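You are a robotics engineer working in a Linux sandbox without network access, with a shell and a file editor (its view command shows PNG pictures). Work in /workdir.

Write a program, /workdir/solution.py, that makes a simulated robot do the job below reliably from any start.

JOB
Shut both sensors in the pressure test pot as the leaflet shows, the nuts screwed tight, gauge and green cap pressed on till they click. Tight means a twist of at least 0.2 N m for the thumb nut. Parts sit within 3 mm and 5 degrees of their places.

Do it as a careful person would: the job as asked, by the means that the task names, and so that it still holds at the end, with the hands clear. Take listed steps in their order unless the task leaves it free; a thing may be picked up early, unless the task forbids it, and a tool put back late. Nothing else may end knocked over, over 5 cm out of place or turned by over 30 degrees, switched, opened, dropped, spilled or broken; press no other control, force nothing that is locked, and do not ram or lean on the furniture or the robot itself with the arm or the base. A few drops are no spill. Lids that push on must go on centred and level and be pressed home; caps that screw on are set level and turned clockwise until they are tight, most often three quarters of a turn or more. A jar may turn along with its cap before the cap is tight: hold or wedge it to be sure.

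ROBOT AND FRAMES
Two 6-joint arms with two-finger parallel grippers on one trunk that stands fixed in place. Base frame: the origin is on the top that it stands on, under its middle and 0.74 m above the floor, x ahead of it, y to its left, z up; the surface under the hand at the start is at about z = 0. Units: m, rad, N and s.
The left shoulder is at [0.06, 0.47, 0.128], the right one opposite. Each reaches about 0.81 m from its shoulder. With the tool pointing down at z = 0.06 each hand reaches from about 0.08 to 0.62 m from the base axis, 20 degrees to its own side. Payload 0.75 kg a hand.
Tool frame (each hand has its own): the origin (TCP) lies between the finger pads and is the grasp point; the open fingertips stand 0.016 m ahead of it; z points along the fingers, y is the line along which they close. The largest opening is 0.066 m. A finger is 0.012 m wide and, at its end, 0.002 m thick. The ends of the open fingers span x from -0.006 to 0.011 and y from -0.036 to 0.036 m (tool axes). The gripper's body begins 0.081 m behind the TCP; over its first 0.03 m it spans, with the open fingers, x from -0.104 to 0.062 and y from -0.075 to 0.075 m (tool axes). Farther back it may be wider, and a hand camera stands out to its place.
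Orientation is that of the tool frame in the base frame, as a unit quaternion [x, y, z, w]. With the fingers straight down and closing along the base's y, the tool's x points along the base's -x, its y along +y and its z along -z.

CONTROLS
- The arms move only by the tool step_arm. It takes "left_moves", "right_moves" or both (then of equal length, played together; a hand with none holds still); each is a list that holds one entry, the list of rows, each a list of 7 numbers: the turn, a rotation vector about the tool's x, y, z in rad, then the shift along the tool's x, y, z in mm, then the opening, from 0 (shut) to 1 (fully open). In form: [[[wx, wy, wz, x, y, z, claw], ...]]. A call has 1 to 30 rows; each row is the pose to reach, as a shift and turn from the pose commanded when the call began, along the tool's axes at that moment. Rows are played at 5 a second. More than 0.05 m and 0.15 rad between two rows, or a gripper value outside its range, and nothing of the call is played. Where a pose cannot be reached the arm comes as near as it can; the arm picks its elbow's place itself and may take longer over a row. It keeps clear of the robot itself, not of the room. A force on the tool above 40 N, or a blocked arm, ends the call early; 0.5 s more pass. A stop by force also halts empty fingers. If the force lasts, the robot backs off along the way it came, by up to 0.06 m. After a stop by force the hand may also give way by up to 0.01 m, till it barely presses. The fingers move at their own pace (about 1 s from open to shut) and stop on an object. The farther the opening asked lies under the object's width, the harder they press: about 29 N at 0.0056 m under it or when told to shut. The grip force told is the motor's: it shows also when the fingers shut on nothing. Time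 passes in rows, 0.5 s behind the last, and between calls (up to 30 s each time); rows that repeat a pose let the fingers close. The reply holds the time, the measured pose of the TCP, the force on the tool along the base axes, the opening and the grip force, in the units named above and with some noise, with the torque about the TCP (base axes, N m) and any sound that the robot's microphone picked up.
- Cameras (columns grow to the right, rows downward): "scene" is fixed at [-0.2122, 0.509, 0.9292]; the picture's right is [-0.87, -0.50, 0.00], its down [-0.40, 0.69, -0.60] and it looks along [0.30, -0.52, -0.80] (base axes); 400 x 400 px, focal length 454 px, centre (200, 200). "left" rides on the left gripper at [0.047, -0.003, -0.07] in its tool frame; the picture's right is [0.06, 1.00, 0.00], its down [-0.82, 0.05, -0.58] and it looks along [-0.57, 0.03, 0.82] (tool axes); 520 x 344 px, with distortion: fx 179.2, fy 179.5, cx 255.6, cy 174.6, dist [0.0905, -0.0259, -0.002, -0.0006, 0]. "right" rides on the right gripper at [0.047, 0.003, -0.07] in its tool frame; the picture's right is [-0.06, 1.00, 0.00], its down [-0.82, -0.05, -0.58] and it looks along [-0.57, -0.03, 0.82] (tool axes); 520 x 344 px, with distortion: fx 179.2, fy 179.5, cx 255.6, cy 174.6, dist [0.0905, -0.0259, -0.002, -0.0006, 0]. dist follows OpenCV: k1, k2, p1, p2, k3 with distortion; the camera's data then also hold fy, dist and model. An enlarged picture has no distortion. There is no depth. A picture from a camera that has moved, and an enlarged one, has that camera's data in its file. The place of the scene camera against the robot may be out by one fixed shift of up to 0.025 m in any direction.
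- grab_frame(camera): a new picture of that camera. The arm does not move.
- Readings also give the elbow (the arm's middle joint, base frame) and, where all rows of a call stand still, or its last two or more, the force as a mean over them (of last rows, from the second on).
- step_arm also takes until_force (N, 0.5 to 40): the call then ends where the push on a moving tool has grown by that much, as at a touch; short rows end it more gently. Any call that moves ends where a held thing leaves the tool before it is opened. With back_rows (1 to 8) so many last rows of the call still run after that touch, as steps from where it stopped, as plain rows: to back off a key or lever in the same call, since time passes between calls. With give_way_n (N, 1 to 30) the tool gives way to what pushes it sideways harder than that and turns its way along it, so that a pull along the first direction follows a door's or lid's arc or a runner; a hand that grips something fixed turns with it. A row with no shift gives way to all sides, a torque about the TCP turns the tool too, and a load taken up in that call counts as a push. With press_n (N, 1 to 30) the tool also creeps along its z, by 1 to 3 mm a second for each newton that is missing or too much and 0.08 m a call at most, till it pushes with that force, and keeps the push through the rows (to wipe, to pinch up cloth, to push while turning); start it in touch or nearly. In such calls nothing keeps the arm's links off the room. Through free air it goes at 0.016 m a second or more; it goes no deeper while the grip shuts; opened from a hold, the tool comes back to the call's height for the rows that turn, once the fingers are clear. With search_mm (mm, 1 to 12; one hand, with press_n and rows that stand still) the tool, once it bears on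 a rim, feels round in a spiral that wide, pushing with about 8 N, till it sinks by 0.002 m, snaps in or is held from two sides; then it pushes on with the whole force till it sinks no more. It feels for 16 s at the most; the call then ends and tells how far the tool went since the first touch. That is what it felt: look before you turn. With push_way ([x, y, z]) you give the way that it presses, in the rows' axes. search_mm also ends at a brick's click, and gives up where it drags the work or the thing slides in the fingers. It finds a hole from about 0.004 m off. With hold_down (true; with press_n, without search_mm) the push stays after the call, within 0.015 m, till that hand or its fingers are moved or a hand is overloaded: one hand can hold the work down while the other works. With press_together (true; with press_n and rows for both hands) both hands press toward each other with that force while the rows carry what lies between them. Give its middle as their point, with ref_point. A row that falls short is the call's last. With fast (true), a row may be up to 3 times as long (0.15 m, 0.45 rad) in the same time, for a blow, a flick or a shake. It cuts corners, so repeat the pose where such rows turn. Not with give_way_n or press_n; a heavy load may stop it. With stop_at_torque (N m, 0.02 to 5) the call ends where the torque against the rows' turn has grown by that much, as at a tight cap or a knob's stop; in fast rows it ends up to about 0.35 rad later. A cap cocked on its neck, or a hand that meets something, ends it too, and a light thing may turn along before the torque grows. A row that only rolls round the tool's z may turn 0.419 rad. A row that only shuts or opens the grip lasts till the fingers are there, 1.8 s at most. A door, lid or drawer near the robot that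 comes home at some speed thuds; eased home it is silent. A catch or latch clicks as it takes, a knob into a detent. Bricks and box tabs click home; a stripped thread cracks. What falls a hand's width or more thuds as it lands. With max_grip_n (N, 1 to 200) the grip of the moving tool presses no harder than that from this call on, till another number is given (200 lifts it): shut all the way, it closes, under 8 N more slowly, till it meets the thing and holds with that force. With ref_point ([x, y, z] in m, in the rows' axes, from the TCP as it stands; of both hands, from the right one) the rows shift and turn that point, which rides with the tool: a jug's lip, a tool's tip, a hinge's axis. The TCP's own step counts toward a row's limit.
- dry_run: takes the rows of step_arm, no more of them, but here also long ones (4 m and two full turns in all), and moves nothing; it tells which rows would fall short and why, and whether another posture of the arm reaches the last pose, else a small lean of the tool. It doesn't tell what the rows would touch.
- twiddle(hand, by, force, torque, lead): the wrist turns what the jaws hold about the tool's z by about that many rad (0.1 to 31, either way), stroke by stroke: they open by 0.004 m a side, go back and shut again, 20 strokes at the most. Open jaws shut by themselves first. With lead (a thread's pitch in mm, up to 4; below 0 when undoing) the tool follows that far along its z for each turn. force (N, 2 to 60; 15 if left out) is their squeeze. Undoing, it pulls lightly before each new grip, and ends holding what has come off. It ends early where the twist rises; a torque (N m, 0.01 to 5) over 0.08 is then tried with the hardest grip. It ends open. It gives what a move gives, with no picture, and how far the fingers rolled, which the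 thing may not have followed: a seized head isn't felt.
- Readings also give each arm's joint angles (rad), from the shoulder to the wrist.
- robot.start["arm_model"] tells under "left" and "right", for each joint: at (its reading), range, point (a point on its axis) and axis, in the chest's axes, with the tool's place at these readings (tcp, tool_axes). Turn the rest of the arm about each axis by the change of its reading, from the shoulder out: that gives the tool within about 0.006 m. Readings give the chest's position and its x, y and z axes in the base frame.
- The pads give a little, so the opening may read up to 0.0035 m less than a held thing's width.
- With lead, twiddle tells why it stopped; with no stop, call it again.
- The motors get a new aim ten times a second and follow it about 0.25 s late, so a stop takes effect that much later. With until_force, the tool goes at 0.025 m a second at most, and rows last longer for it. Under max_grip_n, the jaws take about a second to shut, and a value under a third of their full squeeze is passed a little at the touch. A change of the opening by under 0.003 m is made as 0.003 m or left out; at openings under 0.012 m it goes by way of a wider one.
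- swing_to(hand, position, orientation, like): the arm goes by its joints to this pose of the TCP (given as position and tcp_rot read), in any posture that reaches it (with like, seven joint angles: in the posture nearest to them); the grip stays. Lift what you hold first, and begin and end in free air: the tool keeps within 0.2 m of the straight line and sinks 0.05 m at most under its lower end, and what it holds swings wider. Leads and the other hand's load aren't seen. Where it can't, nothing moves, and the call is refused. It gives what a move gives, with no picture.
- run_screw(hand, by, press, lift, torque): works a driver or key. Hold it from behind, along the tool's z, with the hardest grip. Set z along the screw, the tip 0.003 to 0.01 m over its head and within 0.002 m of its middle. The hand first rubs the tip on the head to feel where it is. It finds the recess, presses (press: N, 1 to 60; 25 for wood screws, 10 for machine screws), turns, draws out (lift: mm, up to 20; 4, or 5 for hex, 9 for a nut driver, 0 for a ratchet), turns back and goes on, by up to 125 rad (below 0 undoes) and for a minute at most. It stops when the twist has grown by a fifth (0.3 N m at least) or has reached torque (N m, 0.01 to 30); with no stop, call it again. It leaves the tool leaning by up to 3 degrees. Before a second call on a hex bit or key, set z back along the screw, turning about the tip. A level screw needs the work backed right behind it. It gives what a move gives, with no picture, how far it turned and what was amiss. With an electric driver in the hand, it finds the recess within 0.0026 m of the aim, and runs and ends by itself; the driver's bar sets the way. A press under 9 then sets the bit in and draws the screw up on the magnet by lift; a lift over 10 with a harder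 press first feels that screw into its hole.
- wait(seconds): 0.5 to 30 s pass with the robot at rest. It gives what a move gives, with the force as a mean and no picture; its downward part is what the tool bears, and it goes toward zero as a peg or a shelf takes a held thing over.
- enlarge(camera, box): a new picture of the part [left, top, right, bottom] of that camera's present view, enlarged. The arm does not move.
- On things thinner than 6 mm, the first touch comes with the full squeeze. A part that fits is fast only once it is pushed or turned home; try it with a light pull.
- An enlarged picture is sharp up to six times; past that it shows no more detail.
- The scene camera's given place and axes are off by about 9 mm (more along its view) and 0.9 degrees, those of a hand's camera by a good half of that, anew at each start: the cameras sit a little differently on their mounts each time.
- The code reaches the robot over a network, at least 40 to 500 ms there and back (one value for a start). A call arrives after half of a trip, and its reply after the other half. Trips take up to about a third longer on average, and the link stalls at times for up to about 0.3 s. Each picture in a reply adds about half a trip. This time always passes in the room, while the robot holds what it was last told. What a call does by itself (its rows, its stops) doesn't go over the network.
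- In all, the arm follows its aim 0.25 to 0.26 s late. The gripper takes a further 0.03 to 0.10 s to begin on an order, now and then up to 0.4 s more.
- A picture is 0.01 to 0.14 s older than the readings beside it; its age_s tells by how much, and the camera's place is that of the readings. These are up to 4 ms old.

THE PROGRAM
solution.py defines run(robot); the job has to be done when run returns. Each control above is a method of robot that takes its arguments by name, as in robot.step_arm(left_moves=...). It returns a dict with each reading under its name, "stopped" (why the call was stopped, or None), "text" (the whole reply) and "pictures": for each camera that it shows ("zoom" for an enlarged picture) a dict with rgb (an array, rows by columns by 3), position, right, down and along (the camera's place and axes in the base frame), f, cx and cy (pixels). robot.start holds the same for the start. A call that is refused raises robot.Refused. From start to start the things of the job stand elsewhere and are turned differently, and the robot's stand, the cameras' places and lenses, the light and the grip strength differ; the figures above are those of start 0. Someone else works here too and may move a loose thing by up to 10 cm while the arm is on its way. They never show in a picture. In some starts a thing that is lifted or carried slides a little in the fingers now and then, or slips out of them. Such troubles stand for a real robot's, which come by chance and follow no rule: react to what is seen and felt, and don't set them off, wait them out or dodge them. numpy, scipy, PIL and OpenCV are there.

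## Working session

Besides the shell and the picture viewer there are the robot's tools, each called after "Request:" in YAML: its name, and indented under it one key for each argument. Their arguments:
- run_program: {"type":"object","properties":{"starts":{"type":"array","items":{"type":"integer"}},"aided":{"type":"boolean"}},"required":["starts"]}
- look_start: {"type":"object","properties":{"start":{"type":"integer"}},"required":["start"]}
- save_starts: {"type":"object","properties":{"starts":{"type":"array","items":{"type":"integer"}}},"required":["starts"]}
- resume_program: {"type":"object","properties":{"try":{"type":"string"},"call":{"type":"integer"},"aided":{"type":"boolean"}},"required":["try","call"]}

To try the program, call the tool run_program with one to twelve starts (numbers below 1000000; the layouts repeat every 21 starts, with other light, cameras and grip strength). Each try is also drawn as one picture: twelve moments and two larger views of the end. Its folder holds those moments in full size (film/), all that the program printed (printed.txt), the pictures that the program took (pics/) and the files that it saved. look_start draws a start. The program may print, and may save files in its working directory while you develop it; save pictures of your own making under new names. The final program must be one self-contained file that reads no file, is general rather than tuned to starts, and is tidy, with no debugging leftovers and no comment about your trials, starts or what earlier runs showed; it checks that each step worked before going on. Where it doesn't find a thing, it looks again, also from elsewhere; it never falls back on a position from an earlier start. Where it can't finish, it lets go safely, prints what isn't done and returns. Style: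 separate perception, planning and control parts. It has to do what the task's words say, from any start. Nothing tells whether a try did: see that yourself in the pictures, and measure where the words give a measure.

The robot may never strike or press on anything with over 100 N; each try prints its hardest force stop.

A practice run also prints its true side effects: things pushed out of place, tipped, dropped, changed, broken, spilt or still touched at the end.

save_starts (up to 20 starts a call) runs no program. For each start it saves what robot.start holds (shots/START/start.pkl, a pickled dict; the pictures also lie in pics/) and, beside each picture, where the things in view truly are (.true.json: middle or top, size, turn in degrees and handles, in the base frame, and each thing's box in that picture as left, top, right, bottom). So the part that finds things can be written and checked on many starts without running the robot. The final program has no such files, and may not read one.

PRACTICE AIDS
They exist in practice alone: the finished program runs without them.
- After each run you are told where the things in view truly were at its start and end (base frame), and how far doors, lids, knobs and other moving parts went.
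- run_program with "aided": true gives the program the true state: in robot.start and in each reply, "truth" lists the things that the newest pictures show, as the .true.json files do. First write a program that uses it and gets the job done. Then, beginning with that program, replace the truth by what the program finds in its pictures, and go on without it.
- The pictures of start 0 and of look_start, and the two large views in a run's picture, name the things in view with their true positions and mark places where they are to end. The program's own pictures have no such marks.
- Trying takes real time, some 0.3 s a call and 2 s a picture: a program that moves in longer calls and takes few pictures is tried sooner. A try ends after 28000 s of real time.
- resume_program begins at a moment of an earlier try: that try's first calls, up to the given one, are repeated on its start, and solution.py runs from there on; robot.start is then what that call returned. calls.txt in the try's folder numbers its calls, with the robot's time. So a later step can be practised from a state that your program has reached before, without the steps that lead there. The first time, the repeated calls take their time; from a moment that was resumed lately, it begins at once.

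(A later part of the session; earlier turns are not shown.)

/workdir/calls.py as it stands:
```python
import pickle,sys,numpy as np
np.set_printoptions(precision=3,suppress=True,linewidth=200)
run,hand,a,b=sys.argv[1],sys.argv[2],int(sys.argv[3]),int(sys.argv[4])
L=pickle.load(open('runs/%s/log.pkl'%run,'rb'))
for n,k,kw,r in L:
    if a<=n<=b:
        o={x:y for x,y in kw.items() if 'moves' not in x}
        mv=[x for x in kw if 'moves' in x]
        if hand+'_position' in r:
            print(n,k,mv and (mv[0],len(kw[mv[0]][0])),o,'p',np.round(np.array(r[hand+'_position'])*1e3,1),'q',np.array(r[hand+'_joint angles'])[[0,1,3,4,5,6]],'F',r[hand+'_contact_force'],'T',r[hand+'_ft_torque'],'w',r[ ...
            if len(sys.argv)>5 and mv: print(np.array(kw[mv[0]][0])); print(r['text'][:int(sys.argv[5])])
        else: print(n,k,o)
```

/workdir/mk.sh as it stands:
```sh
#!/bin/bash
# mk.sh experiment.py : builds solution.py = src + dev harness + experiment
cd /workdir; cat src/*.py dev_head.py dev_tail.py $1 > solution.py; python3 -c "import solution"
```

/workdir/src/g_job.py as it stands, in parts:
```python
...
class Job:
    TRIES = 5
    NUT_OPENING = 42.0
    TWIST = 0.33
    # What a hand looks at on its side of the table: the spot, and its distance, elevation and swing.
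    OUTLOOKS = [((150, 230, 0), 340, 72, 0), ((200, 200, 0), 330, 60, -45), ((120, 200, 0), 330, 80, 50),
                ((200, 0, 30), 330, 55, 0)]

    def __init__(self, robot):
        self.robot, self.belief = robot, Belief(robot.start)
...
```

```bash
cd /workdir; grep -H -B3 'left the tool' runs/0[34]*/log.txt | grep 'pick \|left the tool' | cut -c1-200; cat slides.py | head -30; python3 slides.py 044 045 047 048 049 2>&1 | tail -40 | cut -c1-220
```

```text
runs/047_start32/log.txt:[503|983s] STOPPED stopped in row 8 (right hand): the held thing left the tool; the commanded pose is now the measured one
runs/049_start24/log.txt-[371|732s] pick nut 2 right at [ 141.85 -336.49   15.74] lean 30 to [170.22  40.62 121.18]
runs/049_start24/log.txt:[383|758s] STOPPED stopped in row 7 (right hand): the held thing left the tool; the commanded pose is now the measured one
# slides in the fingers seen between the pick and the first inspection
import sys,re,glob
for f in sorted(sum([glob.glob('runs/%s*/log.txt'%a) for a in sys.argv[1:]],[])):
    out=[]; first=False
    for l in open(f):
        if 'held: width' in l:
            v=[float(x) for x in re.search(r'plan \[(.*)\]',l).group(1).split()]; first=True
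            if max(map(abs,v[:2]))>2.5: out.append((l.split()[0],'lift',v))
        elif 'inspect' in l and first:
            first=False; v=[float(x) for x in re.search(r'change \[(.*)\]',l).group(1).split()]
            if max(map(abs,v[:2]))>2 or max(map(abs,v[3:]))>2.5: out.append((l.split()[0],l.split()[2],v))
    print(f[5:-8],out)
044_start12 [('[36|75s]', 'lower', [0.49, -0.24, 0.11, -0.02, -1.07, 2.53]), ('[89|179s]', 'cradle', [-0.16, 1.35, 0.1, 0.06, 0.44, -3.43]), ('[366|622s]', 'lift', [3.47, 1.99, -2.89, 1.23, 0.65, 0.64]), ('[478|801s]', '
044_start15 [('[80|164s]', 'lift', [3.65, 20.03, 0.29, -6.12, 1.03, -0.09])]
044_start3 [('[80|154s]', 'lift', [-2.5, 12.27, -0.18, -2.78, -0.71, 0.21]), ('[85|169s]', 'cradle', [2.37, 0.6, 0.68, 0.39, 2.55, -4.66]), ('[119|234s]', 'lift', [0.31, -2.98, 0.1, -0.28, 0.53, -0.11]), ('[667|1215s]', 
044_start5 [('[39|89s]', 'lower', [-0.57, -0.41, 0.11, 2.67, 3.67, 3.51]), ('[248|459s]', 'lift', [-2.55, 0.74, -0.18, -0.56, 0.8, -0.12])]
045_start12 []
047_start25 [('[38|88s]', 'lower', [-1.1, -0.42, 0.03, 0.59, 3.95, 2.8]), ('[229|455s]', 'lift', [0.83, 8.7, -0.26, -1.34, 3.28, -8.61]), ('[406|811s]', 'lift', [-3.19, 0.57, -0.01, 0.16, -1.14, -0.01])]
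047_start32 [('[321|623s]', 'nut', [-1.21, 0.94, 0.04, 1.68, 2.58, 2.63]), ('[397|771s]', 'lift', [0.76, -3.01, -0.16, 0.42, 0.09, -0.18]), ('[479|934s]', 'lift', [0.5, -2.59, -0.09, -0.07, -0.05, -0.79])]
047_start33 [('[377|629s]', 'lift', [-0.63, 3.82, 0.07, -0.89, 0.7, -0.76]), ('[381|640s]', 'nut', [1.11, -3.6, -0.1, 0.76, -0.35, 1.87])]
047_start36 []
048_start22 [('[490|974s]', 'lift', [-2.43, -3.44, 1.23, 0.28, 0.16, 0.89])]
048_start26 [('[65|154s]', 'lower', [-0.59, -0.29, 0.09, 1.04, 3.35, 0.15]), ('[168|333s]', 'lift', [-2.58, -7.66, -0.64, 4.35, -1.1, -2.09]), ('[171|339s]', 'sensor', [2.92, 7.32, 0.68, -3.87, 1.4, 3.47]), ('[294|552s]'
048_start27 [('[126|229s]', 'sensor', [-0.18, 0.9, 0.04, -0.29, -0.97, 2.96])]
048_start28 [('[36|85s]', 'lower', [-0.12, -0.57, 0.24, 1.45, 3.15, -0.3])]
048_start30 [('[210|392s]', 'barrel', [-1.22, -2.11, 0.12, 3.66, -1.21, -7.2]), ('[384|708s]', 'lift', [-3.55, -2.5, -0.68, 0.43, -0.57, -0.32]), ('[471|882s]', 'nut', [0.08, 2.08, 0.13, -0.59, 0.35, 1.01])]
048_start31 [('[65|124s]', 'cradle', [-0.41, -3.78, 0.05, 0.58, 0.06, -2.86]), ('[438|756s]', 'lift', [6.09, 0.52, 3.36, -0.51, 0.84, -0.46])]
048_start34 [('[786|1330s]', 'lift', [-1.37, -3.45, -3.3, 0.44, -0.83, -0.06])]
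048_start35 [('[37|74s]', 'lower', [-0.93, -0.37, 0.18, -0.62, 5.31, 2.17]), ('[337|543s]', 'nut', [-0.11, 0.24, 6.16, -7.2, 0.83, 0.36]), ('[509|831s]', 'lift', [-0.17, -4.78, -2.17, 0.83, -0.21, -0.36])]
049_start21 [('[36|80s]', 'lower', [-0.36, -0.58, 0.07, -0.26, -0.73, 3.19]), ('[92|180s]', 'lift', [0.16, -3.1, 0.26, -1.98, 0.14, -0.72])]
049_start23 [('[37|90s]', 'lower', [-0.49, -0.03, 0.32, 1.3, 0.85, 2.73]), ('[266|536s]', 'lift', [2.9, -0.19, -0.14, 0.21, -0.05, -1.04])]
049_start24 [('[57|128s]', 'lower', [-0.06, -0.15, 0.09, 1.07, -1.23, 2.8]), ('[87|192s]', 'lift', [0.34, 2.84, 0.22, 0.32, 0.21, -2.82]), ('[147|318s]', 'lift', [0.47, -3.69, -0.83, 0.5, 0.29, 0.02]), ('[178|371s]', 'li
049_start29 [('[86|206s]', 'cradle', [0.03, -0.53, -0.1, 0.84, -0.55, -2.71]), ('[175|373s]', 'barrel', [-6.85, 3.32, -8.83, -4.59, -8.65, 0.13]), ('[203|428s]', 'upper', [0.58, -0.85, -0.69, 1.25, 0.44, -4.64]), ('[280|
049_start37 [('[427|721s]', 'lift', [-0.87, -2.95, -0.06, -1.29, 0.89, 0.04])]
049_start38 [('[577|1204s]', 'lift', [-3.57, -1.27, 0.04, 0.31, 0.01, 0.06])]
049_start39 []
049_start40 [('[453|817s]', 'lift', [0.43, 4.17, 1.54, -0.52, 0.43, 0.42])]
049_start46 [('[36|76s]', 'lower', [-0.84, -0.4, 0.05, -0.43, 2.99, 2.21]), ('[457|847s]', 'lift', [4.2, -0.69, 0.83, -0.46, 0.22, 0.03])]
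049_start53 []
049_start54 [('[65|154s]', 'cradle', [-0.5, 1.28, -0.03, -0.06, 0.4, -4.85])]
049_start57 [('[535|1140s]', 'lift', [-3.0, 1.38, 0.54, -0.95, -0.29, 0.9])]
```

```bash
cd /workdir; F='\]   look\|votes\|stock\|CHECKP\|errors\|\]    left\|\]    right\|stroke'; grep -H 'Trouble' runs/04[4-9]*/log.txt | grep -v 'raise\|Giving\|run_path' | sed 's/runs\///; s/\/log.txt//' | cut -c1-110; grep -v "$F" runs/047_start32/log.txt | grep -B6 -A6 'left the tool' | cut -c1-200; python3 calls.py 047_start32 right 501 504 | cut -c1-260; python3 calls.py 049_start24 right 381 384 | cut -c1-260
```

```text
044_start12:[320|548s] Trouble: the lid does not go in
044_start12:[559|950s] Trouble: the left hand cannot reach
044_start12:[574|972s] Trouble: the left hand cannot reach
044_start12:[589|994s] Trouble: the left hand cannot reach
044_start12:[601|1013s] Trouble: the left hand cannot reach
044_start15:[85|175s] Trouble: the left hand meets something
044_start5:[294|551s] Trouble: the right hand meets something
044_start5:[337|632s] Trouble: the nut 2 is not where it was
044_start5:[344|646s] Trouble: no hand can bring the nut 2 to its place
044_start5:[350|668s] Trouble: no hand can bring the nut 2 to its place
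044_start5:[356|691s] Trouble: no hand can bring the nut 2 to its place
047_start25:[291|574s] Trouble: the nut 1 is not where it was
047_start32:[506|986s] Trouble: the fingers missed the nut 3
047_start32:[730|1449s] Trouble: the cap is not seen over the pot
047_start32:[736|1455s] Trouble: the cap is not seen over the pot
047_start32:[742|1461s] Trouble: the cap is not seen over the pot
047_start32:[748|1467s] Trouble: the cap is not seen over the pot
047_start32:[754|1473s] Trouble: the cap is not seen over the pot
047_start32:[759|1498s] Trouble: the right hand has no clear way
047_start33:[485|850s] Trouble: the nut 3 is not in its place
047_start36:[274|515s] Trouble: the lid is not where it was
048_start26:[335|633s] Trouble: the right hand meets something
048_start26:[373|701s] Trouble: the right hand meets something
048_start26:[558|1058s] Trouble: the right hand meets something
048_start26:[575|1085s] Trouble: the right hand meets something
048_start28:[54|123s] Trouble: the cradle is not where it was
048_start31:[172|291s] Trouble: the upper seal is not where it was
048_start34:[72|145s] Trouble: the cradle has to be gripped anew
048_start34:[308|549s] Trouble: the upper seal does not go in
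048_start34:[403|703s] Trouble: the upper seal does not go in
048_start34:[492|844s] Trouble: the upper seal does not go in
048_start34:[581|985s] Trouble: the upper seal does not go in
048_start35:[316|510s] Trouble: the nut 1 is not in its place
048_start35:[360|578s] Trouble: the right hand meets something
049_start23:[653|1363s] Trouble: the gauge is not down
049_start24:[385|760s] Trouble: the nut 2 is not in the hand
049_start38:[282|615s] Trouble: the lid is not down
049_start38:[370|772s] Trouble: the lid is not down
049_start39:[280|510s] Trouble: the nut 1 is not where it was
049_start39:[287|522s] Trouble: no hand can bring the nut 1 to its place
049_start39:[293|561s] Trouble: no hand can bring the nut 1 to its place
049_start39:[335|706s] Trouble: the nut 1 is not to be found
049_start39:[342|720s] Trouble: no hand can bring the nut 1 to its place
049_start57:[209|465s] Trouble: the sensor 2 is not down
[486|946s] inspect nut 3 [ 0.18 -0.43 16.68] tilt 1.52 change [-0.35  1.41  0.05 -0.7   0.99  0.25]
[488|952s]   peck nut 3 [ 0.57 -0.14  6.17] F [-2.7, -3.9, -3.2]
[490|952s] inspect nut 3 [0.41 0.28 5.95] tilt 0.34 change [-0.2   0.07  0.05  0.41  0.16 -0.22]
[490|952s] release nut 3 [0.41 0.28 5.95] F [-2.7, -3.9, -3.2]
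[494|956s] DONE? nut 3 [0.43 0.24 5.87] tilt 0.5 yaw 90.0 truth {'centre': [0.168, -0.051, 0.134], 'yaw': -93.0, 'tilt': 0, 'foot_top_z': [0.127, 0.142]}
[494|956s] ===== run down nut 3
[503|983s] STOPPED stopped in row 8 (right hand): the held thing left the tool; the commanded pose is now the measured one
[506|986s] Trouble: the fingers missed the nut 3
[506|986s] recover nut 3 believed [166.71 -53.   127.18] base truth [([0.18, 0.056, 0.129], 0), ([0.168, -0.051, 0.134], 0), ([0.266, -0.008, 0.129], 0)]
[560|1088s] DONE? nut 3 [0.24 0.4  0.92] tilt 0.5 yaw 90.0 truth {'centre': [0.167, -0.051, 0.129], 'yaw': 149.0, 'tilt': 0, 'foot_top_z': [0.122, 0.137]}
[560|1088s] ===== tighten nut 1
[591|1159s] DONE? nut 1 [-0.08  0.6  -0.57] tilt 0.3 yaw -15.0 truth {'centre': [0.266, -0.01, 0.128], 'yaw': -13.0, 'tilt': 0, 'foot_top_z': [0.121, 0.136]}
[591|1159s] ===== tighten nut 2
501 step_arm ('right_moves', 6) {} p [165.4 -53.4 158.2] q [ 1.311  0.251  1.473  0.026  1.414 -2.702] F [-0.7, -5.2, -2.2] T [0.17, 0.0, 0.01] w 0.0324 
502 step_arm ('right_moves', 7) {} p [166.9 -52.4 150.2] q [ 1.309  0.257  1.494  0.024  1.381 -2.7  ] F [-1.1, -2.4, -1.4] T [0.15, -0.14, 0.0] w 0.0326 
503 step_arm ('right_moves', 8) {'stop_at_torque': 0.15, 'max_grip_n': 12} p [167.2 -53.  159.9] q [1.307 0.237 1.487 0.026 1.388 0.   ] F [-0.8, -3.2, -1.4] T [0.15, -0.01, -0.03] w 0.0 stopped in row 8 (right hand): the held thing left the tool;
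504 swing_to [] {'hand': 'left', 'position': [0.16144227950649248, 0.1588530069621897, 0.21832575607195592], 'orientation': [0.5978673283040121, 0.7236973067141308, -0.17868681144034446, 0.2947675175771893], 'like': [1.2687523467614967, -0.5132691823598693, 0.
381 step_arm ('right_moves', 7) {} p [ 128.5 -332.7   18.4] q [ 0.984  0.021  2.454  0.101  1.19  -0.047] F [0.8, -0.5, -0.3] T [-0.06, 0.12, -0.01] w 0.0387 
382 step_arm ('right_moves', 1) {'max_grip_n': 200} p [ 128.3 -332.6   18.4] q [ 0.986  0.021  2.454  0.101  1.19  -0.042] F [1.3, 0.9, -0.6] T [-0.07, 0.13, -0.04] w 0.0221 
383 step_arm ('right_moves', 7) {} p [ 127.2 -332.4   48.9] q [ 0.988 -0.073  2.421  0.101  1.318 -0.044] F [-0.2, -1.3, -1.2] T [0.14, -0.05, -0.04] w 0.0 stopped in row 7 (right hand): the held thing left the tool;
384 swing_to [] {'hand': 'left', 'position': [0.15030029762851677, 0.1539612485721756, 0.2215932867332147], 'orientation': [0.5595906621149543, 0.7506200527992896, -0.22165086068642664, 0.27257792127445923], 'like': [1.2707593990106543, -0.516085618026632, 0.0
```

```bash
cd /workdir; sed -i 's/    TRIES = 5/    TRIES = 6/' src/g_job.py; cat x.py; ./mk.sh x.py; python3 rp.py 049_start57 40; grep 'review\|errors' runs/rp/log.txt | cut -c1-200
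```

```text
def run(robot): full(begin(robot))
diverged at 37: step_arm
[8|15s] review 1.00
[12|28s] review 1.00
[16|40s] review 1.00
[20|53s] review 1.00
[21|53s] errors base [ 4. -2.  0.] upper seal [ 3. -2. -1.] lower seal [ 2. -2. -0.] cradle [ 1. -2. -0.] barrel [ 2. -1.  0.] lid [ 4. -2.  0.] gauge [ 5. -3. -0.] nut 1 [ 4. -4. -0.] nut 2 [ 6. -3. 
[37|94s] errors base [ 4. -2.  0.] upper seal [ 3. -2. -1.] lower seal [ 2. -2. -0.] cradle [ 1. -1.  0.] barrel [ 2. -0.  0.] lid [ 4. -2. -0.] gauge [ 4. -3. -0.] nut 1 [ 4. -3.  0.] nut 2 [ 5. -3. 
```

Request:
run_program:
  starts: [20,41,42,43,44,45,47,48,49,50,51,52]

```text
start 20: the program ran to its end; ended at 1434 s after 682 calls; force stops 0; side effects: none; picture: runs/051_start20/film.png
truly, at the start (base frame, m): test pot base middle [0.212, 0.02, 0.065], turned -96.0 degrees; lower seal middle [0.061, 0.201, 0.012], turned -109.0 degrees; sensor cradle middle [0.015, 0.337, 0.01], turned -73.0 degrees; finished sensor middle [0.03, -0.185, 0.038], turned -83.0 degrees; finished sensor middle [0.064, -0.181, 0.038], turned -83.0 degrees; clear barrel middle [0.234, 0.362, 0.045], turned -80.0 degrees; upper seal middle [0.285, 0.193, 0.004], turned -111.0 degrees; pot lid middle [0.299, -0.188, 0.018], turned -77.0 degrees; thumb nut middle [0.152, -0.264, 0.008], turned -108.0 degrees; thumb nut middle [0.19, -0.349, 0.008], turned -111.0 degrees; thumb nut middle [0.24, -0.357, 0.008], turned -56.0 degrees; pressure gauge middle [0.056, -0.259, 0.027], turned -83.0 degrees; inlet cap middle [0.173, -0.308, 0.007], turned -100.0 degrees; leaflet middle [0.548, 0.011, 0.133], turned -100.0 degrees; seal rest middle [0.061, 0.201, 0.005], turned -109.0 degrees; sensor holder middle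 [0.051, -0.213, 0.008], turned -83.0 degrees
truly, at the end (base frame, m): test pot base middle [0.218, 0.026, 0.065], turned -96.0 degrees; lower seal middle [0.233, 0.025, 0.017], turned -103.0 degrees; sensor cradle middle [0.232, 0.025, 0.036], turned -96.0 degrees; finished sensor middle [0.222, 0.026, 0.067], turned -96.0 degrees; finished sensor middle [0.243, 0.024, 0.067], turned -96.0 degrees; clear barrel middle [0.233, 0.025, 0.065], turned -75.0 degrees; upper seal middle [0.233, 0.025, 0.109], turned -133.0 degrees; pot lid middle [0.233, 0.025, 0.125], turned -96.0 degrees; thumb nut middle [0.207, 0.082, 0.128], turned 179.0 degrees; thumb nut middle [0.196, -0.025, 0.128], turned -162.0 degrees; thumb nut middle [0.294, 0.019, 0.128], turned 177.0 degrees; pressure gauge middle [0.233, 0.025, 0.153], turned -57.0 degrees; inlet cap middle [0.142, 0.034, 0.031], turned -42.0 degrees; leaflet middle [0.548, 0.011, 0.133], turned -100.0 degrees; seal rest middle [0.061, 0.201, 0.005], turned -109.0 degrees; sensor holder middle [0.051, -0.213, 0.008], turned -83.0 degrees
[682] The pot is shut.

start 41: the program ran to its end; ended at 1665 s after 783 calls; force stops 0; side effects: none; picture: runs/051_start41/film.png
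truly, at the start (base frame, m): test pot base middle [0.212, 0.02, 0.065], turned -96.0 degrees; lower seal middle [0.061, 0.201, 0.012], turned -109.0 degrees; sensor cradle middle [0.015, 0.337, 0.01], turned -73.0 degrees; finished sensor middle [0.03, -0.185, 0.038], turned -83.0 degrees; finished sensor middle [0.064, -0.181, 0.038], turned -83.0 degrees; clear barrel middle [0.234, 0.362, 0.045], turned -80.0 degrees; upper seal middle [0.285, 0.193, 0.004], turned -111.0 degrees; pot lid middle [0.299, -0.188, 0.018], turned -77.0 degrees; thumb nut middle [0.152, -0.264, 0.008], turned -108.0 degrees; thumb nut middle [0.19, -0.349, 0.008], turned -111.0 degrees; thumb nut middle [0.24, -0.357, 0.008], turned -56.0 degrees; pressure gauge middle [0.056, -0.259, 0.027], turned -83.0 degrees; inlet cap middle [0.173, -0.308, 0.007], turned -100.0 degrees; safety goggles middle [0.6, 0.54, 0.037], turned -76.0 degrees; sensor holder middle [0.051, -0.213, 0.008], turned -83.0 degrees
truly, at the end (base frame, m): test pot base middle [0.212, 0.023, 0.065], turned -94.0 degrees; lower seal middle [0.227, 0.022, 0.017], turned -93.0 degrees; sensor cradle middle [0.226, 0.022, 0.036], turned 86.0 degrees; finished sensor middle [0.217, 0.023, 0.067], turned -94.0 degrees; finished sensor middle [0.237, 0.021, 0.067], turned -94.0 degrees; clear barrel middle [0.226, 0.022, 0.065], turned -83.0 degrees; upper seal middle [0.226, 0.022, 0.109], turned -124.0 degrees; pot lid middle [0.226, 0.023, 0.125], turned -94.0 degrees; thumb nut middle [0.199, 0.078, 0.128], turned -174.0 degrees; thumb nut middle [0.192, -0.029, 0.128], turned -156.0 degrees; thumb nut middle [0.288, 0.018, 0.128], turned -163.0 degrees; pressure gauge middle [0.226, 0.023, 0.153], turned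 -57.0 degrees; inlet cap middle [0.136, 0.029, 0.031], turned -40.0 degrees; safety goggles middle [0.6, 0.54, 0.037], turned -76.0 degrees; sensor holder middle [0.051, -0.213, 0.008], turned -83.0 degrees
[75] Trouble: the cradle, nut 3 is not to be found
[138] STOPPED stopped in row 6 (left hand): the held thing left the tool; the commanded pose is now the measured one
[141] Trouble: the cradle is not in the hand
[749] Trouble: the cap is not down
[783] The pot is shut.

start 42: the program ran to its end; ended at 158 s after 78 calls; force stops 0; side effects: none; picture: runs/051_start42/film.png
truly, at the start (base frame, m): test pot base middle [0.195, -0.022, 0.065], turned -90.0 degrees; lower seal middle [0.031, 0.144, 0.012], turned -80.0 degrees; sensor cradle middle [-0.01, 0.258, 0.01], turned -88.0 degrees; finished sensor middle [0.041, -0.19, 0.038], turned -68.0 degrees; finished sensor middle [0.072, -0.177, 0.038], turned -68.0 degrees; clear barrel middle [0.189, 0.306, 0.045], turned -89.0 degrees; upper seal middle [0.254, 0.171, 0.004], turned -85.0 degrees; pot lid middle [0.273, -0.213, 0.018], turned -80.0 degrees; thumb nut middle [0.216, -0.366, 0.008], turned -96.0 degrees; thumb nut middle [0.164, -0.373, 0.008], turned -81.0 degrees; thumb nut middle [0.292, -0.349, 0.008], turned -85.0 degrees; pressure gauge middle [0.085, -0.254, 0.027], turned -68.0 degrees; inlet cap middle [0.099, -0.336, 0.007], turned -66.0 degrees; leaflet middle [0.499, -0.048, 0.133], turned -98.0 degrees; seal rest middle [0.031, 0.144, 0.005], turned -80.0 degrees; sensor holder middle [0.068, -0.212, 0.008], turned -68.0 degrees
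truly, at the end (base frame, m): test pot base middle [0.195, -0.022, 0.065], turned -90.0 degrees; lower seal middle [0.211, -0.022, 0.022], turned -80.0 degrees; sensor cradle middle [-0.01, 0.258, 0.01], turned -88.0 degrees; finished sensor middle [0.041, -0.19, 0.038], turned -68.0 degrees; finished sensor middle [0.072, -0.177, 0.038], turned -68.0 degrees; clear barrel middle [0.189, 0.306, 0.045], turned -89.0 degrees; upper seal middle [0.254, 0.171, 0.004], turned -85.0 degrees; pot lid middle [0.273, -0.213, 0.018], turned -80.0 degrees; thumb nut middle [0.216, -0.366, 0.008], turned -96.0 degrees; thumb nut middle [0.164, -0.373, 0.008], turned -81.0 degrees; thumb nut middle [0.292, -0.349, 0.008], turned -85.0 degrees; pressure gauge middle [0.085, -0.254, 0.027], turned -68.0 degrees; inlet cap middle [0.099, -0.336, 0.007], turned -66.0 degrees; leaflet middle [0.499, -0.048, 0.133], turned -98.0 degrees; seal rest middle [0.03, 0.145, 0.005], turned -81.0 degrees; sensor holder middle [0.068, -0.212, 0.008], turned -68.0 degrees
[54] tamp lower seal [0.17 0.36 4.27] 5.6
[54] Trouble: no hand can press the lower seal down
[58] tamp lower seal [0.17 0.35 4.3 ] 5.5
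[58] Trouble: no hand can press the lower seal down
[62] tamp lower seal [0.19 0.36 4.3 ] 5.5
[62] Trouble: no hand can press the lower seal down
[66] tamp lower seal [0.18 0.36 4.3 ] 5.5
[66] Trouble: no hand can press the lower seal down
[70] tamp lower seal [0.19 0.35 4.3 ] 5.5
[70] Trouble: no hand can press the lower seal down
[74] tamp lower seal [0.19 0.34 4.3 ] 5.5
[74] Trouble: no hand can press the lower seal down
[74] Giving up: Trouble('all tries with the lower seal have failed')
[78] Not done: 21 steps from put in the lower seal

start 43: the program ran to its end; ended at 1477 s after 766 calls; force stops 0; side effects: none; picture: runs/051_start43/film.png
truly, at the start (base frame, m): test pot base middle [0.245, 0.006, 0.065], turned -83.0 degrees; lower seal middle [0.053, 0.201, 0.012], turned -75.0 degrees; sensor cradle middle [0.075, 0.338, 0.01], turned -101.0 degrees; finished sensor middle [0.042, -0.1, 0.038], turned -93.0 degrees; finished sensor middle [0.076, -0.101, 0.038], turned -93.0 degrees; clear barrel middle [0.21, 0.342, 0.045], turned -108.0 degrees; upper seal middle [0.263, 0.182, 0.004], turned -71.0 degrees; pot lid middle [0.204, -0.187, 0.018], turned -97.0 degrees; thumb nut middle [0.137, -0.305, 0.008], turned -90.0 degrees; thumb nut middle [0.318, -0.346, 0.008], turned -89.0 degrees; thumb nut middle [0.362, -0.225, 0.008], turned -57.0 degrees; pressure gauge middle [0.056, -0.177, 0.027], turned -93.0 degrees; inlet cap middle [0.19, -0.373, 0.007], turned -116.0 degrees; leaflet middle [0.524, 0.061, 0.133], turned -105.0 degrees; sensor holder middle [0.058, -0.131, 0.008], turned -93.0 degrees; seal rest middle [0.053, 0.201, 0.005], turned -75.0 degrees
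truly, at the end (base frame, m): test pot base middle [0.243, 0.007, 0.065], turned -85.0 degrees; lower seal middle [0.258, 0.009, 0.017], turned -79.0 degrees; sensor cradle middle [0.258, 0.008, 0.036], turned -85.0 degrees; finished sensor middle [0.248, 0.008, 0.067], turned 95.0 degrees; finished sensor middle [0.268, 0.01, 0.067], turned -85.0 degrees; clear barrel middle [0.258, 0.009, 0.065], turned -108.0 degrees; upper seal middle [0.258, 0.009, 0.109], turned -81.0 degrees; pot lid middle [0.258, 0.009, 0.125], turned -85.0 degrees; thumb nut middle [0.32, 0.014, 0.128], turned 55.0 degrees; thumb nut middle [0.223, 0.059, 0.128], turned -128.0 degrees; thumb nut middle [0.232, -0.048, 0.128], turned -83.0 degrees; pressure gauge middle [0.258, 0.009, 0.153], turned -87.0 degrees; inlet cap middle [0.168, 0.001, 0.031], turned 99.0 degrees; leaflet middle [0.524, 0.061, 0.133], turned -105.0 degrees; sensor holder middle [0.058, -0.131, 0.008], turned -93.0 degrees; seal rest middle [0.053, 0.202, 0.005], turned -75.0 degrees
[61] STOPPED stopped in row 7 (left hand): the held thing left the tool; the commanded pose is now the measured one
[64] Trouble: the cradle is not in the hand
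[77] Trouble: the cradle is not where it was
[766] The pot is shut.

start 44: the program ran to its end; ended at 1609 s after 768 calls; force stops 0; side effects: none; picture: runs/051_start44/film.png
truly, at the start (base frame, m): test pot base middle [0.206, -0.005, 0.065], turned -88.0 degrees; lower seal middle [0.047, 0.154, 0.012], turned -71.0 degrees; sensor cradle middle [0.031, 0.311, 0.01], turned -103.0 degrees; finished sensor middle [0.013, -0.14, 0.038], turned -87.0 degrees; finished sensor middle [0.047, -0.138, 0.038], turned -87.0 degrees; clear barrel middle [0.187, 0.32, 0.045], turned -79.0 degrees; upper seal middle [0.242, 0.172, 0.004], turned -82.0 degrees; pot lid middle [0.195, -0.21, 0.018], turned -78.0 degrees; thumb nut middle [0.027, -0.307, 0.008], turned -69.0 degrees; thumb nut middle [0.114, -0.355, 0.008], turned -100.0 degrees; thumb nut middle [0.339, -0.315, 0.008], turned -113.0 degrees; pressure gauge middle [0.035, -0.215, 0.027], turned -87.0 degrees; inlet cap middle [0.106, -0.318, 0.007], turned -88.0 degrees; safety goggles middle [0.6, 0.54, 0.037], turned -76.0 degrees; box of wood screws middle [0.64, -0.55, 0.026], turned -98.0 degrees; sensor holder middle [0.032, -0.169, 0.008], turned -87.0 degrees
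truly, at the end (base frame, m): test pot base middle [0.208, -0.007, 0.065], turned -86.0 degrees; lower seal middle [0.223, -0.006, 0.017], turned -76.0 degrees; sensor cradle middle [0.222, -0.007, 0.036], turned -86.0 degrees; finished sensor middle [0.213, -0.007, 0.067], turned -86.0 degrees; finished sensor middle [0.233, -0.005, 0.067], turned -86.0 degrees; clear barrel middle [0.223, -0.007, 0.065], turned -45.0 degrees; pot lid middle [0.223, -0.007, 0.125], turned -87.0 degrees; thumb nut middle [0.285, -0.002, 0.128], turned -54.0 degrees; thumb nut middle [0.188, 0.045, 0.128], turned -55.0 degrees; thumb nut middle [0.195, -0.062, 0.128], turned 167.0 degrees; pressure gauge middle [0.223, -0.007, 0.153], turned -95.0 degrees; inlet cap middle [0.132, -0.012, 0.031], turned 8.0 degrees; safety goggles middle [0.6, 0.54, 0.037], turned -76.0 degrees; box of wood screws middle [0.64, -0.55, 0.026], turned -98.0 degrees; sensor holder middle [0.032, -0.17, 0.008], turned -86.0 degrees
[169] STOPPED stopped in row 7 (left hand): the held thing left the tool; the commanded pose is now the measured one
[171] Trouble: the left arm was stopped on its way
[195] STOPPED stopped in row 6 (left hand): the held thing left the tool; the commanded pose is now the measured one
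[197] Trouble: the barrel is not in the hand
[768] The pot is shut.

start 45: the program ran to its end; ended at 1441 s after 802 calls; force stops 0; side effects: none; picture: runs/051_start45/film.png
truly, at the start (base frame, m): test pot base middle [0.186, -0.009, 0.065], turned -88.0 degrees; lower seal middle [0.055, 0.149, 0.012], turned -97.0 degrees; sensor cradle middle [0.045, 0.322, 0.01], turned -110.0 degrees; finished sensor middle [0.049, -0.171, 0.038], turned -103.0 degrees; finished sensor middle [0.083, -0.179, 0.038], turned -103.0 degrees; clear barrel middle [0.221, 0.367, 0.045], turned -116.0 degrees; upper seal middle [0.286, 0.189, 0.004], turned -112.0 degrees; pot lid middle [0.209, -0.203, 0.018], turned -80.0 degrees; thumb nut middle [0.135, -0.343, 0.008], turned -100.0 degrees; thumb nut middle [0.186, -0.368, 0.008], turned -99.0 degrees; thumb nut middle [0.288, -0.346, 0.008], turned -81.0 degrees; pressure gauge middle [0.049, -0.249, 0.027], turned -103.0 degrees; inlet cap middle [0.046, -0.328, 0.007], turned -123.0 degrees; safety goggles middle [0.6, 0.54, 0.037], turned -76.0 degrees
truly, at the end (base frame, m): test pot base middle [0.189, -0.013, 0.065], turned -81.0 degrees; lower seal middle [0.204, -0.011, 0.017], turned -97.0 degrees; sensor cradle middle [0.204, -0.011, 0.036], turned -81.0 degrees; finished sensor middle [0.194, -0.013, 0.067], turned -81.0 degrees; finished sensor middle [0.214, -0.01, 0.067], turned -81.0 degrees; clear barrel middle [0.204, -0.01, 0.065], turned -107.0 degrees; upper seal middle [0.204, -0.011, 0.109], turned -130.0 degrees; pot lid middle [0.205, -0.01, 0.125], turned -81.0 degrees; thumb nut middle [0.265, -0.001, 0.128], turned 39.0 degrees; thumb nut middle [0.181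, -0.068, 0.128], turned -145.0 degrees; thumb nut middle [0.165, 0.038, 0.128], turned -112.0 degrees; pressure gauge middle [0.205, -0.01, 0.153], turned -116.0 degrees; inlet cap middle [0.114, -0.024, 0.031], turned -24.0 degrees; safety goggles middle [0.6, 0.54, 0.037], turned -76.0 degrees
[58] STOPPED stopped in row 13 (left hand): the held thing left the tool; the commanded pose is now the measured one
[77] tamp lower seal [ 1.2  -2.04  5.07] 7.0
[106] Trouble: the cradle is not where it was
[313] Trouble: the lid is not down
[802] The pot is shut.

start 47: the program ran to its end; ended at 1237 s after 681 calls; force stops 0; side effects: none; picture: runs/051_start47/film.png
truly, at the start (base frame, m): test pot base middle [0.235, -0.002, 0.065], turned -103.0 degrees; lower seal middle [0.047, 0.129, 0.012], turned -74.0 degrees; sensor cradle middle [0.009, 0.274, 0.01], turned -74.0 degrees; finished sensor middle [0.012, -0.171, 0.038], turned -106.0 degrees; finished sensor middle [0.045, -0.18, 0.038], turned -106.0 degrees; clear barrel middle [0.18, 0.338, 0.045], turned -111.0 degrees; upper seal middle [0.204, 0.187, 0.004], turned -107.0 degrees; pot lid middle [0.227, -0.201, 0.018], turned -87.0 degrees; thumb nut middle [0.127, -0.361, 0.008], turned -87.0 degrees; thumb nut middle [0.339, -0.336, 0.008], turned -120.0 degrees; thumb nut middle [0.182, -0.36, 0.008], turned -123.0 degrees; pressure gauge middle [0.008, -0.248, 0.027], turned -106.0 degrees; leaflet middle [0.479, 0.118, 0.133], turned -88.0 degrees; seal rest middle [0.047, 0.129, 0.005], turned -74.0 degrees; box of wood screws middle [0.64, -0.55, 0.026], turned -98.0 degrees; sensor holder middle [0.021, -0.204, 0.008], turned -106.0 degrees
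truly, at the end (base frame, m): test pot base middle [0.235, -0.008, 0.065], turned -106.0 degrees; lower seal middle [0.25, -0.012, 0.017], turned -80.0 degrees; sensor cradle middle [0.249, -0.012, 0.036], turned -107.0 degrees; finished sensor middle [0.239, -0.01, 0.067], turned -106.0 degrees; finished sensor middle [0.259, -0.015, 0.067], turned -107.0 degrees; clear barrel middle [0.249, -0.012, 0.065], turned -117.0 degrees; upper seal middle [0.248, -0.012, 0.109], turned -101.0 degrees; pot lid middle [0.249, -0.012, 0.125], turned -106.0 degrees; thumb nut middle [0.204, -0.055, 0.128], turned -177.0 degrees; thumb nut middle [0.309, -0.029, 0.128], turned 154.0 degrees; thumb nut middle [0.234, 0.048, 0.128], turned 119.0 degrees; pressure gauge middle [0.249, -0.012, 0.153], turned -110.0 degrees; inlet cap middle [0.162, 0.013, 0.031], turned -58.0 degrees; leaflet middle [0.479, 0.118, 0.133], turned -88.0 degrees; seal rest middle [0.048, 0.129, 0.005], turned -73.0 degrees; box of wood screws middle [0.64, -0.55, 0.026], turned -98.0 degrees
[681] The pot is shut.

start 48: the program ran to its end; ended at 1850 s after 824 calls; force stops 0; side effects: none; picture: runs/051_start48/film.png
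truly, at the start (base frame, m): test pot base middle [0.181, 0.017, 0.065], turned -93.0 degrees; lower seal middle [0.073, 0.171, 0.012], turned -93.0 degrees; sensor cradle middle [0.089, 0.307, 0.01], turned -122.0 degrees; finished sensor middle [0.042, -0.177, 0.038], turned -120.0 degrees; finished sensor middle [0.071, -0.194, 0.038], turned -120.0 degrees; clear barrel middle [0.225, 0.33, 0.045], turned -112.0 degrees; upper seal middle [0.229, 0.184, 0.004], turned -78.0 degrees; pot lid middle [0.224, -0.211, 0.018], turned -103.0 degrees; thumb nut middle [0.155, -0.332, 0.008], turned -101.0 degrees; thumb nut middle [0.232, -0.369, 0.008], turned -85.0 degrees; thumb nut middle [0.296, -0.346, 0.008], turned -126.0 degrees; pressure gauge middle [0.019, -0.251, 0.027], turned -120.0 degrees; inlet cap middle [0.175, -0.381, 0.007], turned -74.0 degrees; safety goggles middle [0.6, 0.54, 0.037], turned -76.0 degrees; sensor holder middle [0.041, -0.211, 0.008], turned -120.0 degrees
truly, at the end (base frame, m): test pot base middle [0.195, 0.018, 0.065], turned -91.0 degrees; lower seal middle [0.211, 0.018, 0.017], turned -92.0 degrees; sensor cradle middle [0.21, 0.018, 0.036], turned 89.0 degrees; finished sensor middle [0.2, 0.018, 0.067], turned -91.0 degrees; finished sensor middle [0.22, 0.017, 0.067], turned -91.0 degrees; clear barrel middle [0.21, 0.018, 0.065], turned -116.0 degrees; pot lid middle [0.21, 0.018, 0.125], turned -91.0 degrees; thumb nut middle [0.179, -0.035, 0.128], turned 169.0 degrees; thumb nut middle [0.18, 0.072, 0.128], turned -173.0 degrees; thumb nut middle [0.272, 0.017, 0.128], turned 145.0 degrees; pressure gauge middle [-0.006, -0.185, 0.017], turned 129.0 degrees; inlet cap middle [0.175, -0.381, 0.007], turned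 -74.0 degrees; safety goggles middle [0.6, 0.54, 0.037], turned -76.0 degrees; sensor holder middle [0.042, -0.212, 0.008], turned -120.0 degrees
[614] STOPPED stopped in row 9 (right hand): the held thing left the tool; the commanded pose is now the measured one
[616] Trouble: the right arm was stopped on its way
[660] Trouble: the gauge is not to be found
[701] Trouble: the gauge is not to be found
[740] Trouble: the gauge is not to be found
[781] Trouble: the gauge is not to be found
[820] Trouble: the gauge is not to be found
[820] Giving up: Trouble('all tries with the gauge have failed')
[824] Not done: 2 steps from press on the gauge

start 49: the program ran to its end; ended at 1533 s after 748 calls; force stops 0; side effects: none; picture: runs/051_start49/film.png
truly, at the start (base frame, m): test pot base middle [0.208, 0.049, 0.065], turned -81.0 degrees; lower seal middle [0.017, 0.129, 0.012], turned -85.0 degrees; sensor cradle middle [0.105, 0.297, 0.01], turned -89.0 degrees; finished sensor middle [0.031, -0.136, 0.038], turned -104.0 degrees; finished sensor middle [0.064, -0.144, 0.038], turned -104.0 degrees; clear barrel middle [0.302, 0.385, 0.045], turned -68.0 degrees; upper seal middle [0.236, 0.215, 0.004], turned -101.0 degrees; pot lid middle [0.214, -0.151, 0.018], turned -72.0 degrees; thumb nut middle [0.141, -0.312, 0.008], turned -119.0 degrees; thumb nut middle [0.19, -0.322, 0.008], turned -111.0 degrees; thumb nut middle [0.251, -0.319, 0.008], turned -105.0 degrees; pressure gauge middle [0.029, -0.213, 0.027], turned -104.0 degrees; inlet cap middle [0.013, -0.29, 0.007], turned -91.0 degrees; safety goggles middle [0.6, 0.59, 0.037], turned -76.0 degrees; leaflet middle [0.521, 0.067, 0.133], turned -71.0 degrees
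truly, at the end (base frame, m): test pot base middle [0.208, 0.051, 0.065], turned -80.0 degrees; lower seal middle [0.223, 0.054, 0.017], turned -90.0 degrees; sensor cradle middle [0.223, 0.053, 0.036], turned -80.0 degrees; finished sensor middle [0.213, 0.052, 0.067], turned -80.0 degrees; finished sensor middle [0.233, 0.055, 0.067], turned -80.0 degrees; clear barrel middle [0.222, 0.054, 0.065], turned -75.0 degrees; pot lid middle [0.223, 0.054, 0.125], turned 40.0 degrees; thumb nut middle [0.284, 0.064, 0.128], turned -129.0 degrees; thumb nut middle [0.201, -0.005, 0.128], turned 166.0 degrees; thumb nut middle [0.183, 0.101, 0.128], turned -138.0 degrees; pressure gauge middle [0.223, 0.054, 0.153], turned -81.0 degrees; inlet cap middle [0.133, 0.038, 0.031], turned 22.0 degrees; safety goggles middle [0.6, 0.59, 0.037], turned -76.0 degrees; leaflet middle [0.521, 0.067, 0.133], turned -71.0 degrees
[674] Trouble: the gauge is not down
[748] The pot is shut.

start 50: the program ran to its end; ended at 1416 s after 793 calls; force stops 0; side effects: none; picture: runs/051_start50/film.png
truly, at the start (base frame, m): test pot base middle [0.173, 0.003, 0.065], turned 104.0 degrees; lower seal middle [0.266, -0.205, 0.012], turned 79.0 degrees; sensor cradle middle [0.246, -0.338, 0.01], turned 102.0 degrees; finished sensor middle [0.295, 0.179, 0.038], turned 75.0 degrees; finished sensor middle [0.262, 0.188, 0.038], turned 75.0 degrees; clear barrel middle [0.11, -0.324, 0.045], turned 128.0 degrees; upper seal middle [0.075, -0.161, 0.004], turned 91.0 degrees; pot lid middle [0.004, 0.19, 0.018], turned 93.0 degrees; thumb nut middle [0.188, 0.235, 0.008], turned 127.0 degrees; thumb nut middle [0.152, 0.303, 0.008], turned 70.0 degrees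; thumb nut middle [-0.08, 0.313, 0.008], turned 113.0 degrees; pressure gauge middle [0.298, 0.257, 0.027], turned 75.0 degrees; inlet cap middle [0.27, 0.325, 0.007], turned 96.0 degrees; sensor holder middle [0.286, 0.212, 0.008], turned 75.0 degrees; seal rest middle [0.266, -0.205, 0.005], turned 79.0 degrees
truly, at the end (base frame, m): test pot base middle [0.17, 0.014, 0.065], turned 95.0 degrees; lower seal middle [0.155, 0.012, 0.017], turned 83.0 degrees; sensor cradle middle [0.155, 0.013, 0.036], turned 96.0 degrees; finished sensor middle [0.164, 0.014, 0.067], turned 95.0 degrees; finished sensor middle [0.145, 0.012, 0.067], turned 95.0 degrees; clear barrel middle [0.155, 0.013, 0.065], turned 40.0 degrees; pot lid middle [0.155, 0.013, 0.125], turned 95.0 degrees; thumb nut middle [0.19, -0.038, 0.128], turned 119.0 degrees; thumb nut middle [0.093, 0.007, 0.128], turned -57.0 degrees; thumb nut middle [0.181, 0.069, 0.128], turned 28.0 degrees; pressure gauge middle [0.155, 0.013, 0.153], turned 64.0 degrees; inlet cap middle [0.246, 0.02, 0.031], turned 71.0 degrees; sensor holder middle [0.287, 0.212, 0.008], turned 75.0 degrees; seal rest middle [0.26, -0.203, 0.005], turned 86.0 degrees
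[20] Trouble: the pictures of the table do not agree
[210] Trouble: the barrel is not down
[793] The pot is shut.

start 51: the program ran to its end; ended at 1393 s after 700 calls; force stops 0; side effects: none; picture: runs/051_start51/film.png
truly, at the start (base frame, m): test pot base middle [0.198, -0.059, 0.065], turned -95.0 degrees; lower seal middle [0.06, 0.139, 0.012], turned -68.0 degrees; sensor cradle middle [0.079, 0.275, 0.01], turned -88.0 degrees; finished sensor middle [0.018, -0.166, 0.038], turned -110.0 degrees; finished sensor middle [0.05, -0.178, 0.038], turned -110.0 degrees; clear barrel middle [0.186, 0.294, 0.045], turned -91.0 degrees; upper seal middle [0.233, 0.101, 0.004], turned -96.0 degrees; pot lid middle [0.222, -0.266, 0.018], turned -83.0 degrees; thumb nut middle [0.197, -0.418, 0.008], turned -78.0 degrees; thumb nut middle [0.2, -0.375, 0.008], turned -90.0 degrees; thumb nut middle [0.374, -0.371, 0.008], turned -64.0 degrees; pressure gauge middle [0.007, -0.243, 0.027], turned -110.0 degrees; inlet cap middle [0.07, -0.319, 0.007], turned -76.0 degrees; safety goggles middle [0.6, 0.49, 0.037], turned -76.0 degrees; leaflet middle [0.488, -0.024, 0.133], turned -104.0 degrees; sensor holder middle [0.023, -0.2, 0.008], turned -110.0 degrees
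truly, at the end (base frame, m): test pot base middle [0.195, -0.064, 0.065], turned -98.0 degrees; lower seal middle [0.21, -0.065, 0.017], turned -89.0 degrees; sensor cradle middle [0.209, -0.066, 0.036], turned -98.0 degrees; finished sensor middle [0.2, -0.065, 0.067], turned -98.0 degrees; finished sensor middle [0.22, -0.068, 0.067], turned -97.0 degrees; clear barrel middle [0.21, -0.066, 0.065], turned -102.0 degrees; pot lid middle [0.211, -0.066, 0.125], turned -98.0 degrees; thumb nut middle [0.172, -0.115, 0.128], turned 168.0 degrees; thumb nut middle [0.186, -0.009, 0.128], turned -135.0 degrees; thumb nut middle [0.271, -0.074, 0.128], turned 160.0 degrees; pressure gauge middle [0.211, -0.066, 0.153], turned -105.0 degrees; inlet cap middle [0.12, -0.054, 0.031], turned 33.0 degrees; safety goggles middle [0.6, 0.49, 0.037], turned -76.0 degrees; leaflet middle [0.488, -0.024, 0.133], turned -104.0 degrees; sensor holder middle [0.024, -0.199, 0.008], turned -110.0 degrees
[55] Trouble: the cradle is not where it was
[700] The pot is shut.

start 52: the program ran to its end; ended at 1372 s after 684 calls; force stops 1, the hardest at 40 N; side effects: none; picture: runs/051_start52/film.png
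truly, at the start (base frame, m): test pot base middle [0.204, 0.023, 0.065], turned -95.0 degrees; lower seal middle [0.032, 0.192, 0.012], turned -68.0 degrees; sensor cradle middle [0.002, 0.319, 0.01], turned -123.0 degrees; finished sensor middle [0.0, -0.141, 0.038], turned -92.0 degrees; finished sensor middle [0.034, -0.142, 0.038], turned -92.0 degrees; clear barrel middle [0.287, 0.325, 0.045], turned -86.0 degrees; upper seal middle [0.228, 0.187, 0.004], turned -80.0 degrees; pot lid middle [0.251, -0.199, 0.018], turned -97.0 degrees; thumb nut middle [0.215, -0.376, 0.008], turned -90.0 degrees; thumb nut middle [0.126, -0.34, 0.008], turned -81.0 degrees; thumb nut middle [0.377, -0.214, 0.008], turned -120.0 degrees; pressure gauge middle [0.014, -0.217, 0.027], turned -92.0 degrees; inlet cap middle [0.108, -0.253, 0.007], turned -70.0 degrees; leaflet middle [0.547, -0.011, 0.133], turned -100.0 degrees; sensor holder middle [0.016, -0.171, 0.008], turned -92.0 degrees; seal rest middle [0.032, 0.192, 0.005], turned -68.0 degrees
truly, at the end (base frame, m): test pot base middle [0.203, 0.027, 0.065], turned -100.0 degrees; lower seal middle [0.218, 0.025, 0.017], turned -79.0 degrees; sensor cradle middle [0.217, 0.024, 0.036], turned -100.0 degrees; finished sensor middle [0.208, 0.026, 0.067], turned -100.0 degrees; finished sensor middle [0.228, 0.023, 0.067], turned -100.0 degrees; clear barrel middle [0.218, 0.025, 0.065], turned -98.0 degrees; upper seal middle [0.217, 0.025, 0.109], turned -88.0 degrees; pot lid middle [0.218, 0.025, 0.125], turned -100.0 degrees; thumb nut middle [0.279, 0.014, 0.128], turned 62.0 degrees; thumb nut middle [0.197, 0.083, 0.128], turned 104.0 degrees; thumb nut middle [0.178, -0.023, 0.128], turned 149.0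 degrees; pressure gauge middle [0.218, 0.025, 0.153], turned -86.0 degrees; inlet cap middle [0.128, 0.041, 0.031], turned -78.0 degrees; leaflet middle [0.547, -0.011, 0.133], turned -100.0 degrees; sensor holder middle [0.015, -0.172, 0.008], turned -92.0 degrees; seal rest middle [0.033, 0.191, 0.005], turned -68.0 degrees
[405] STOPPED stopped in row 7 (right hand): the held thing left the tool; the commanded pose is now the measured one
[407] Trouble: the nut 3 is not in the hand
[438] STOPPED stopped in row 8 (right hand): the force on the tool passed its limit at 40 N (the readings are from after the
[684] The pot is shut.
```

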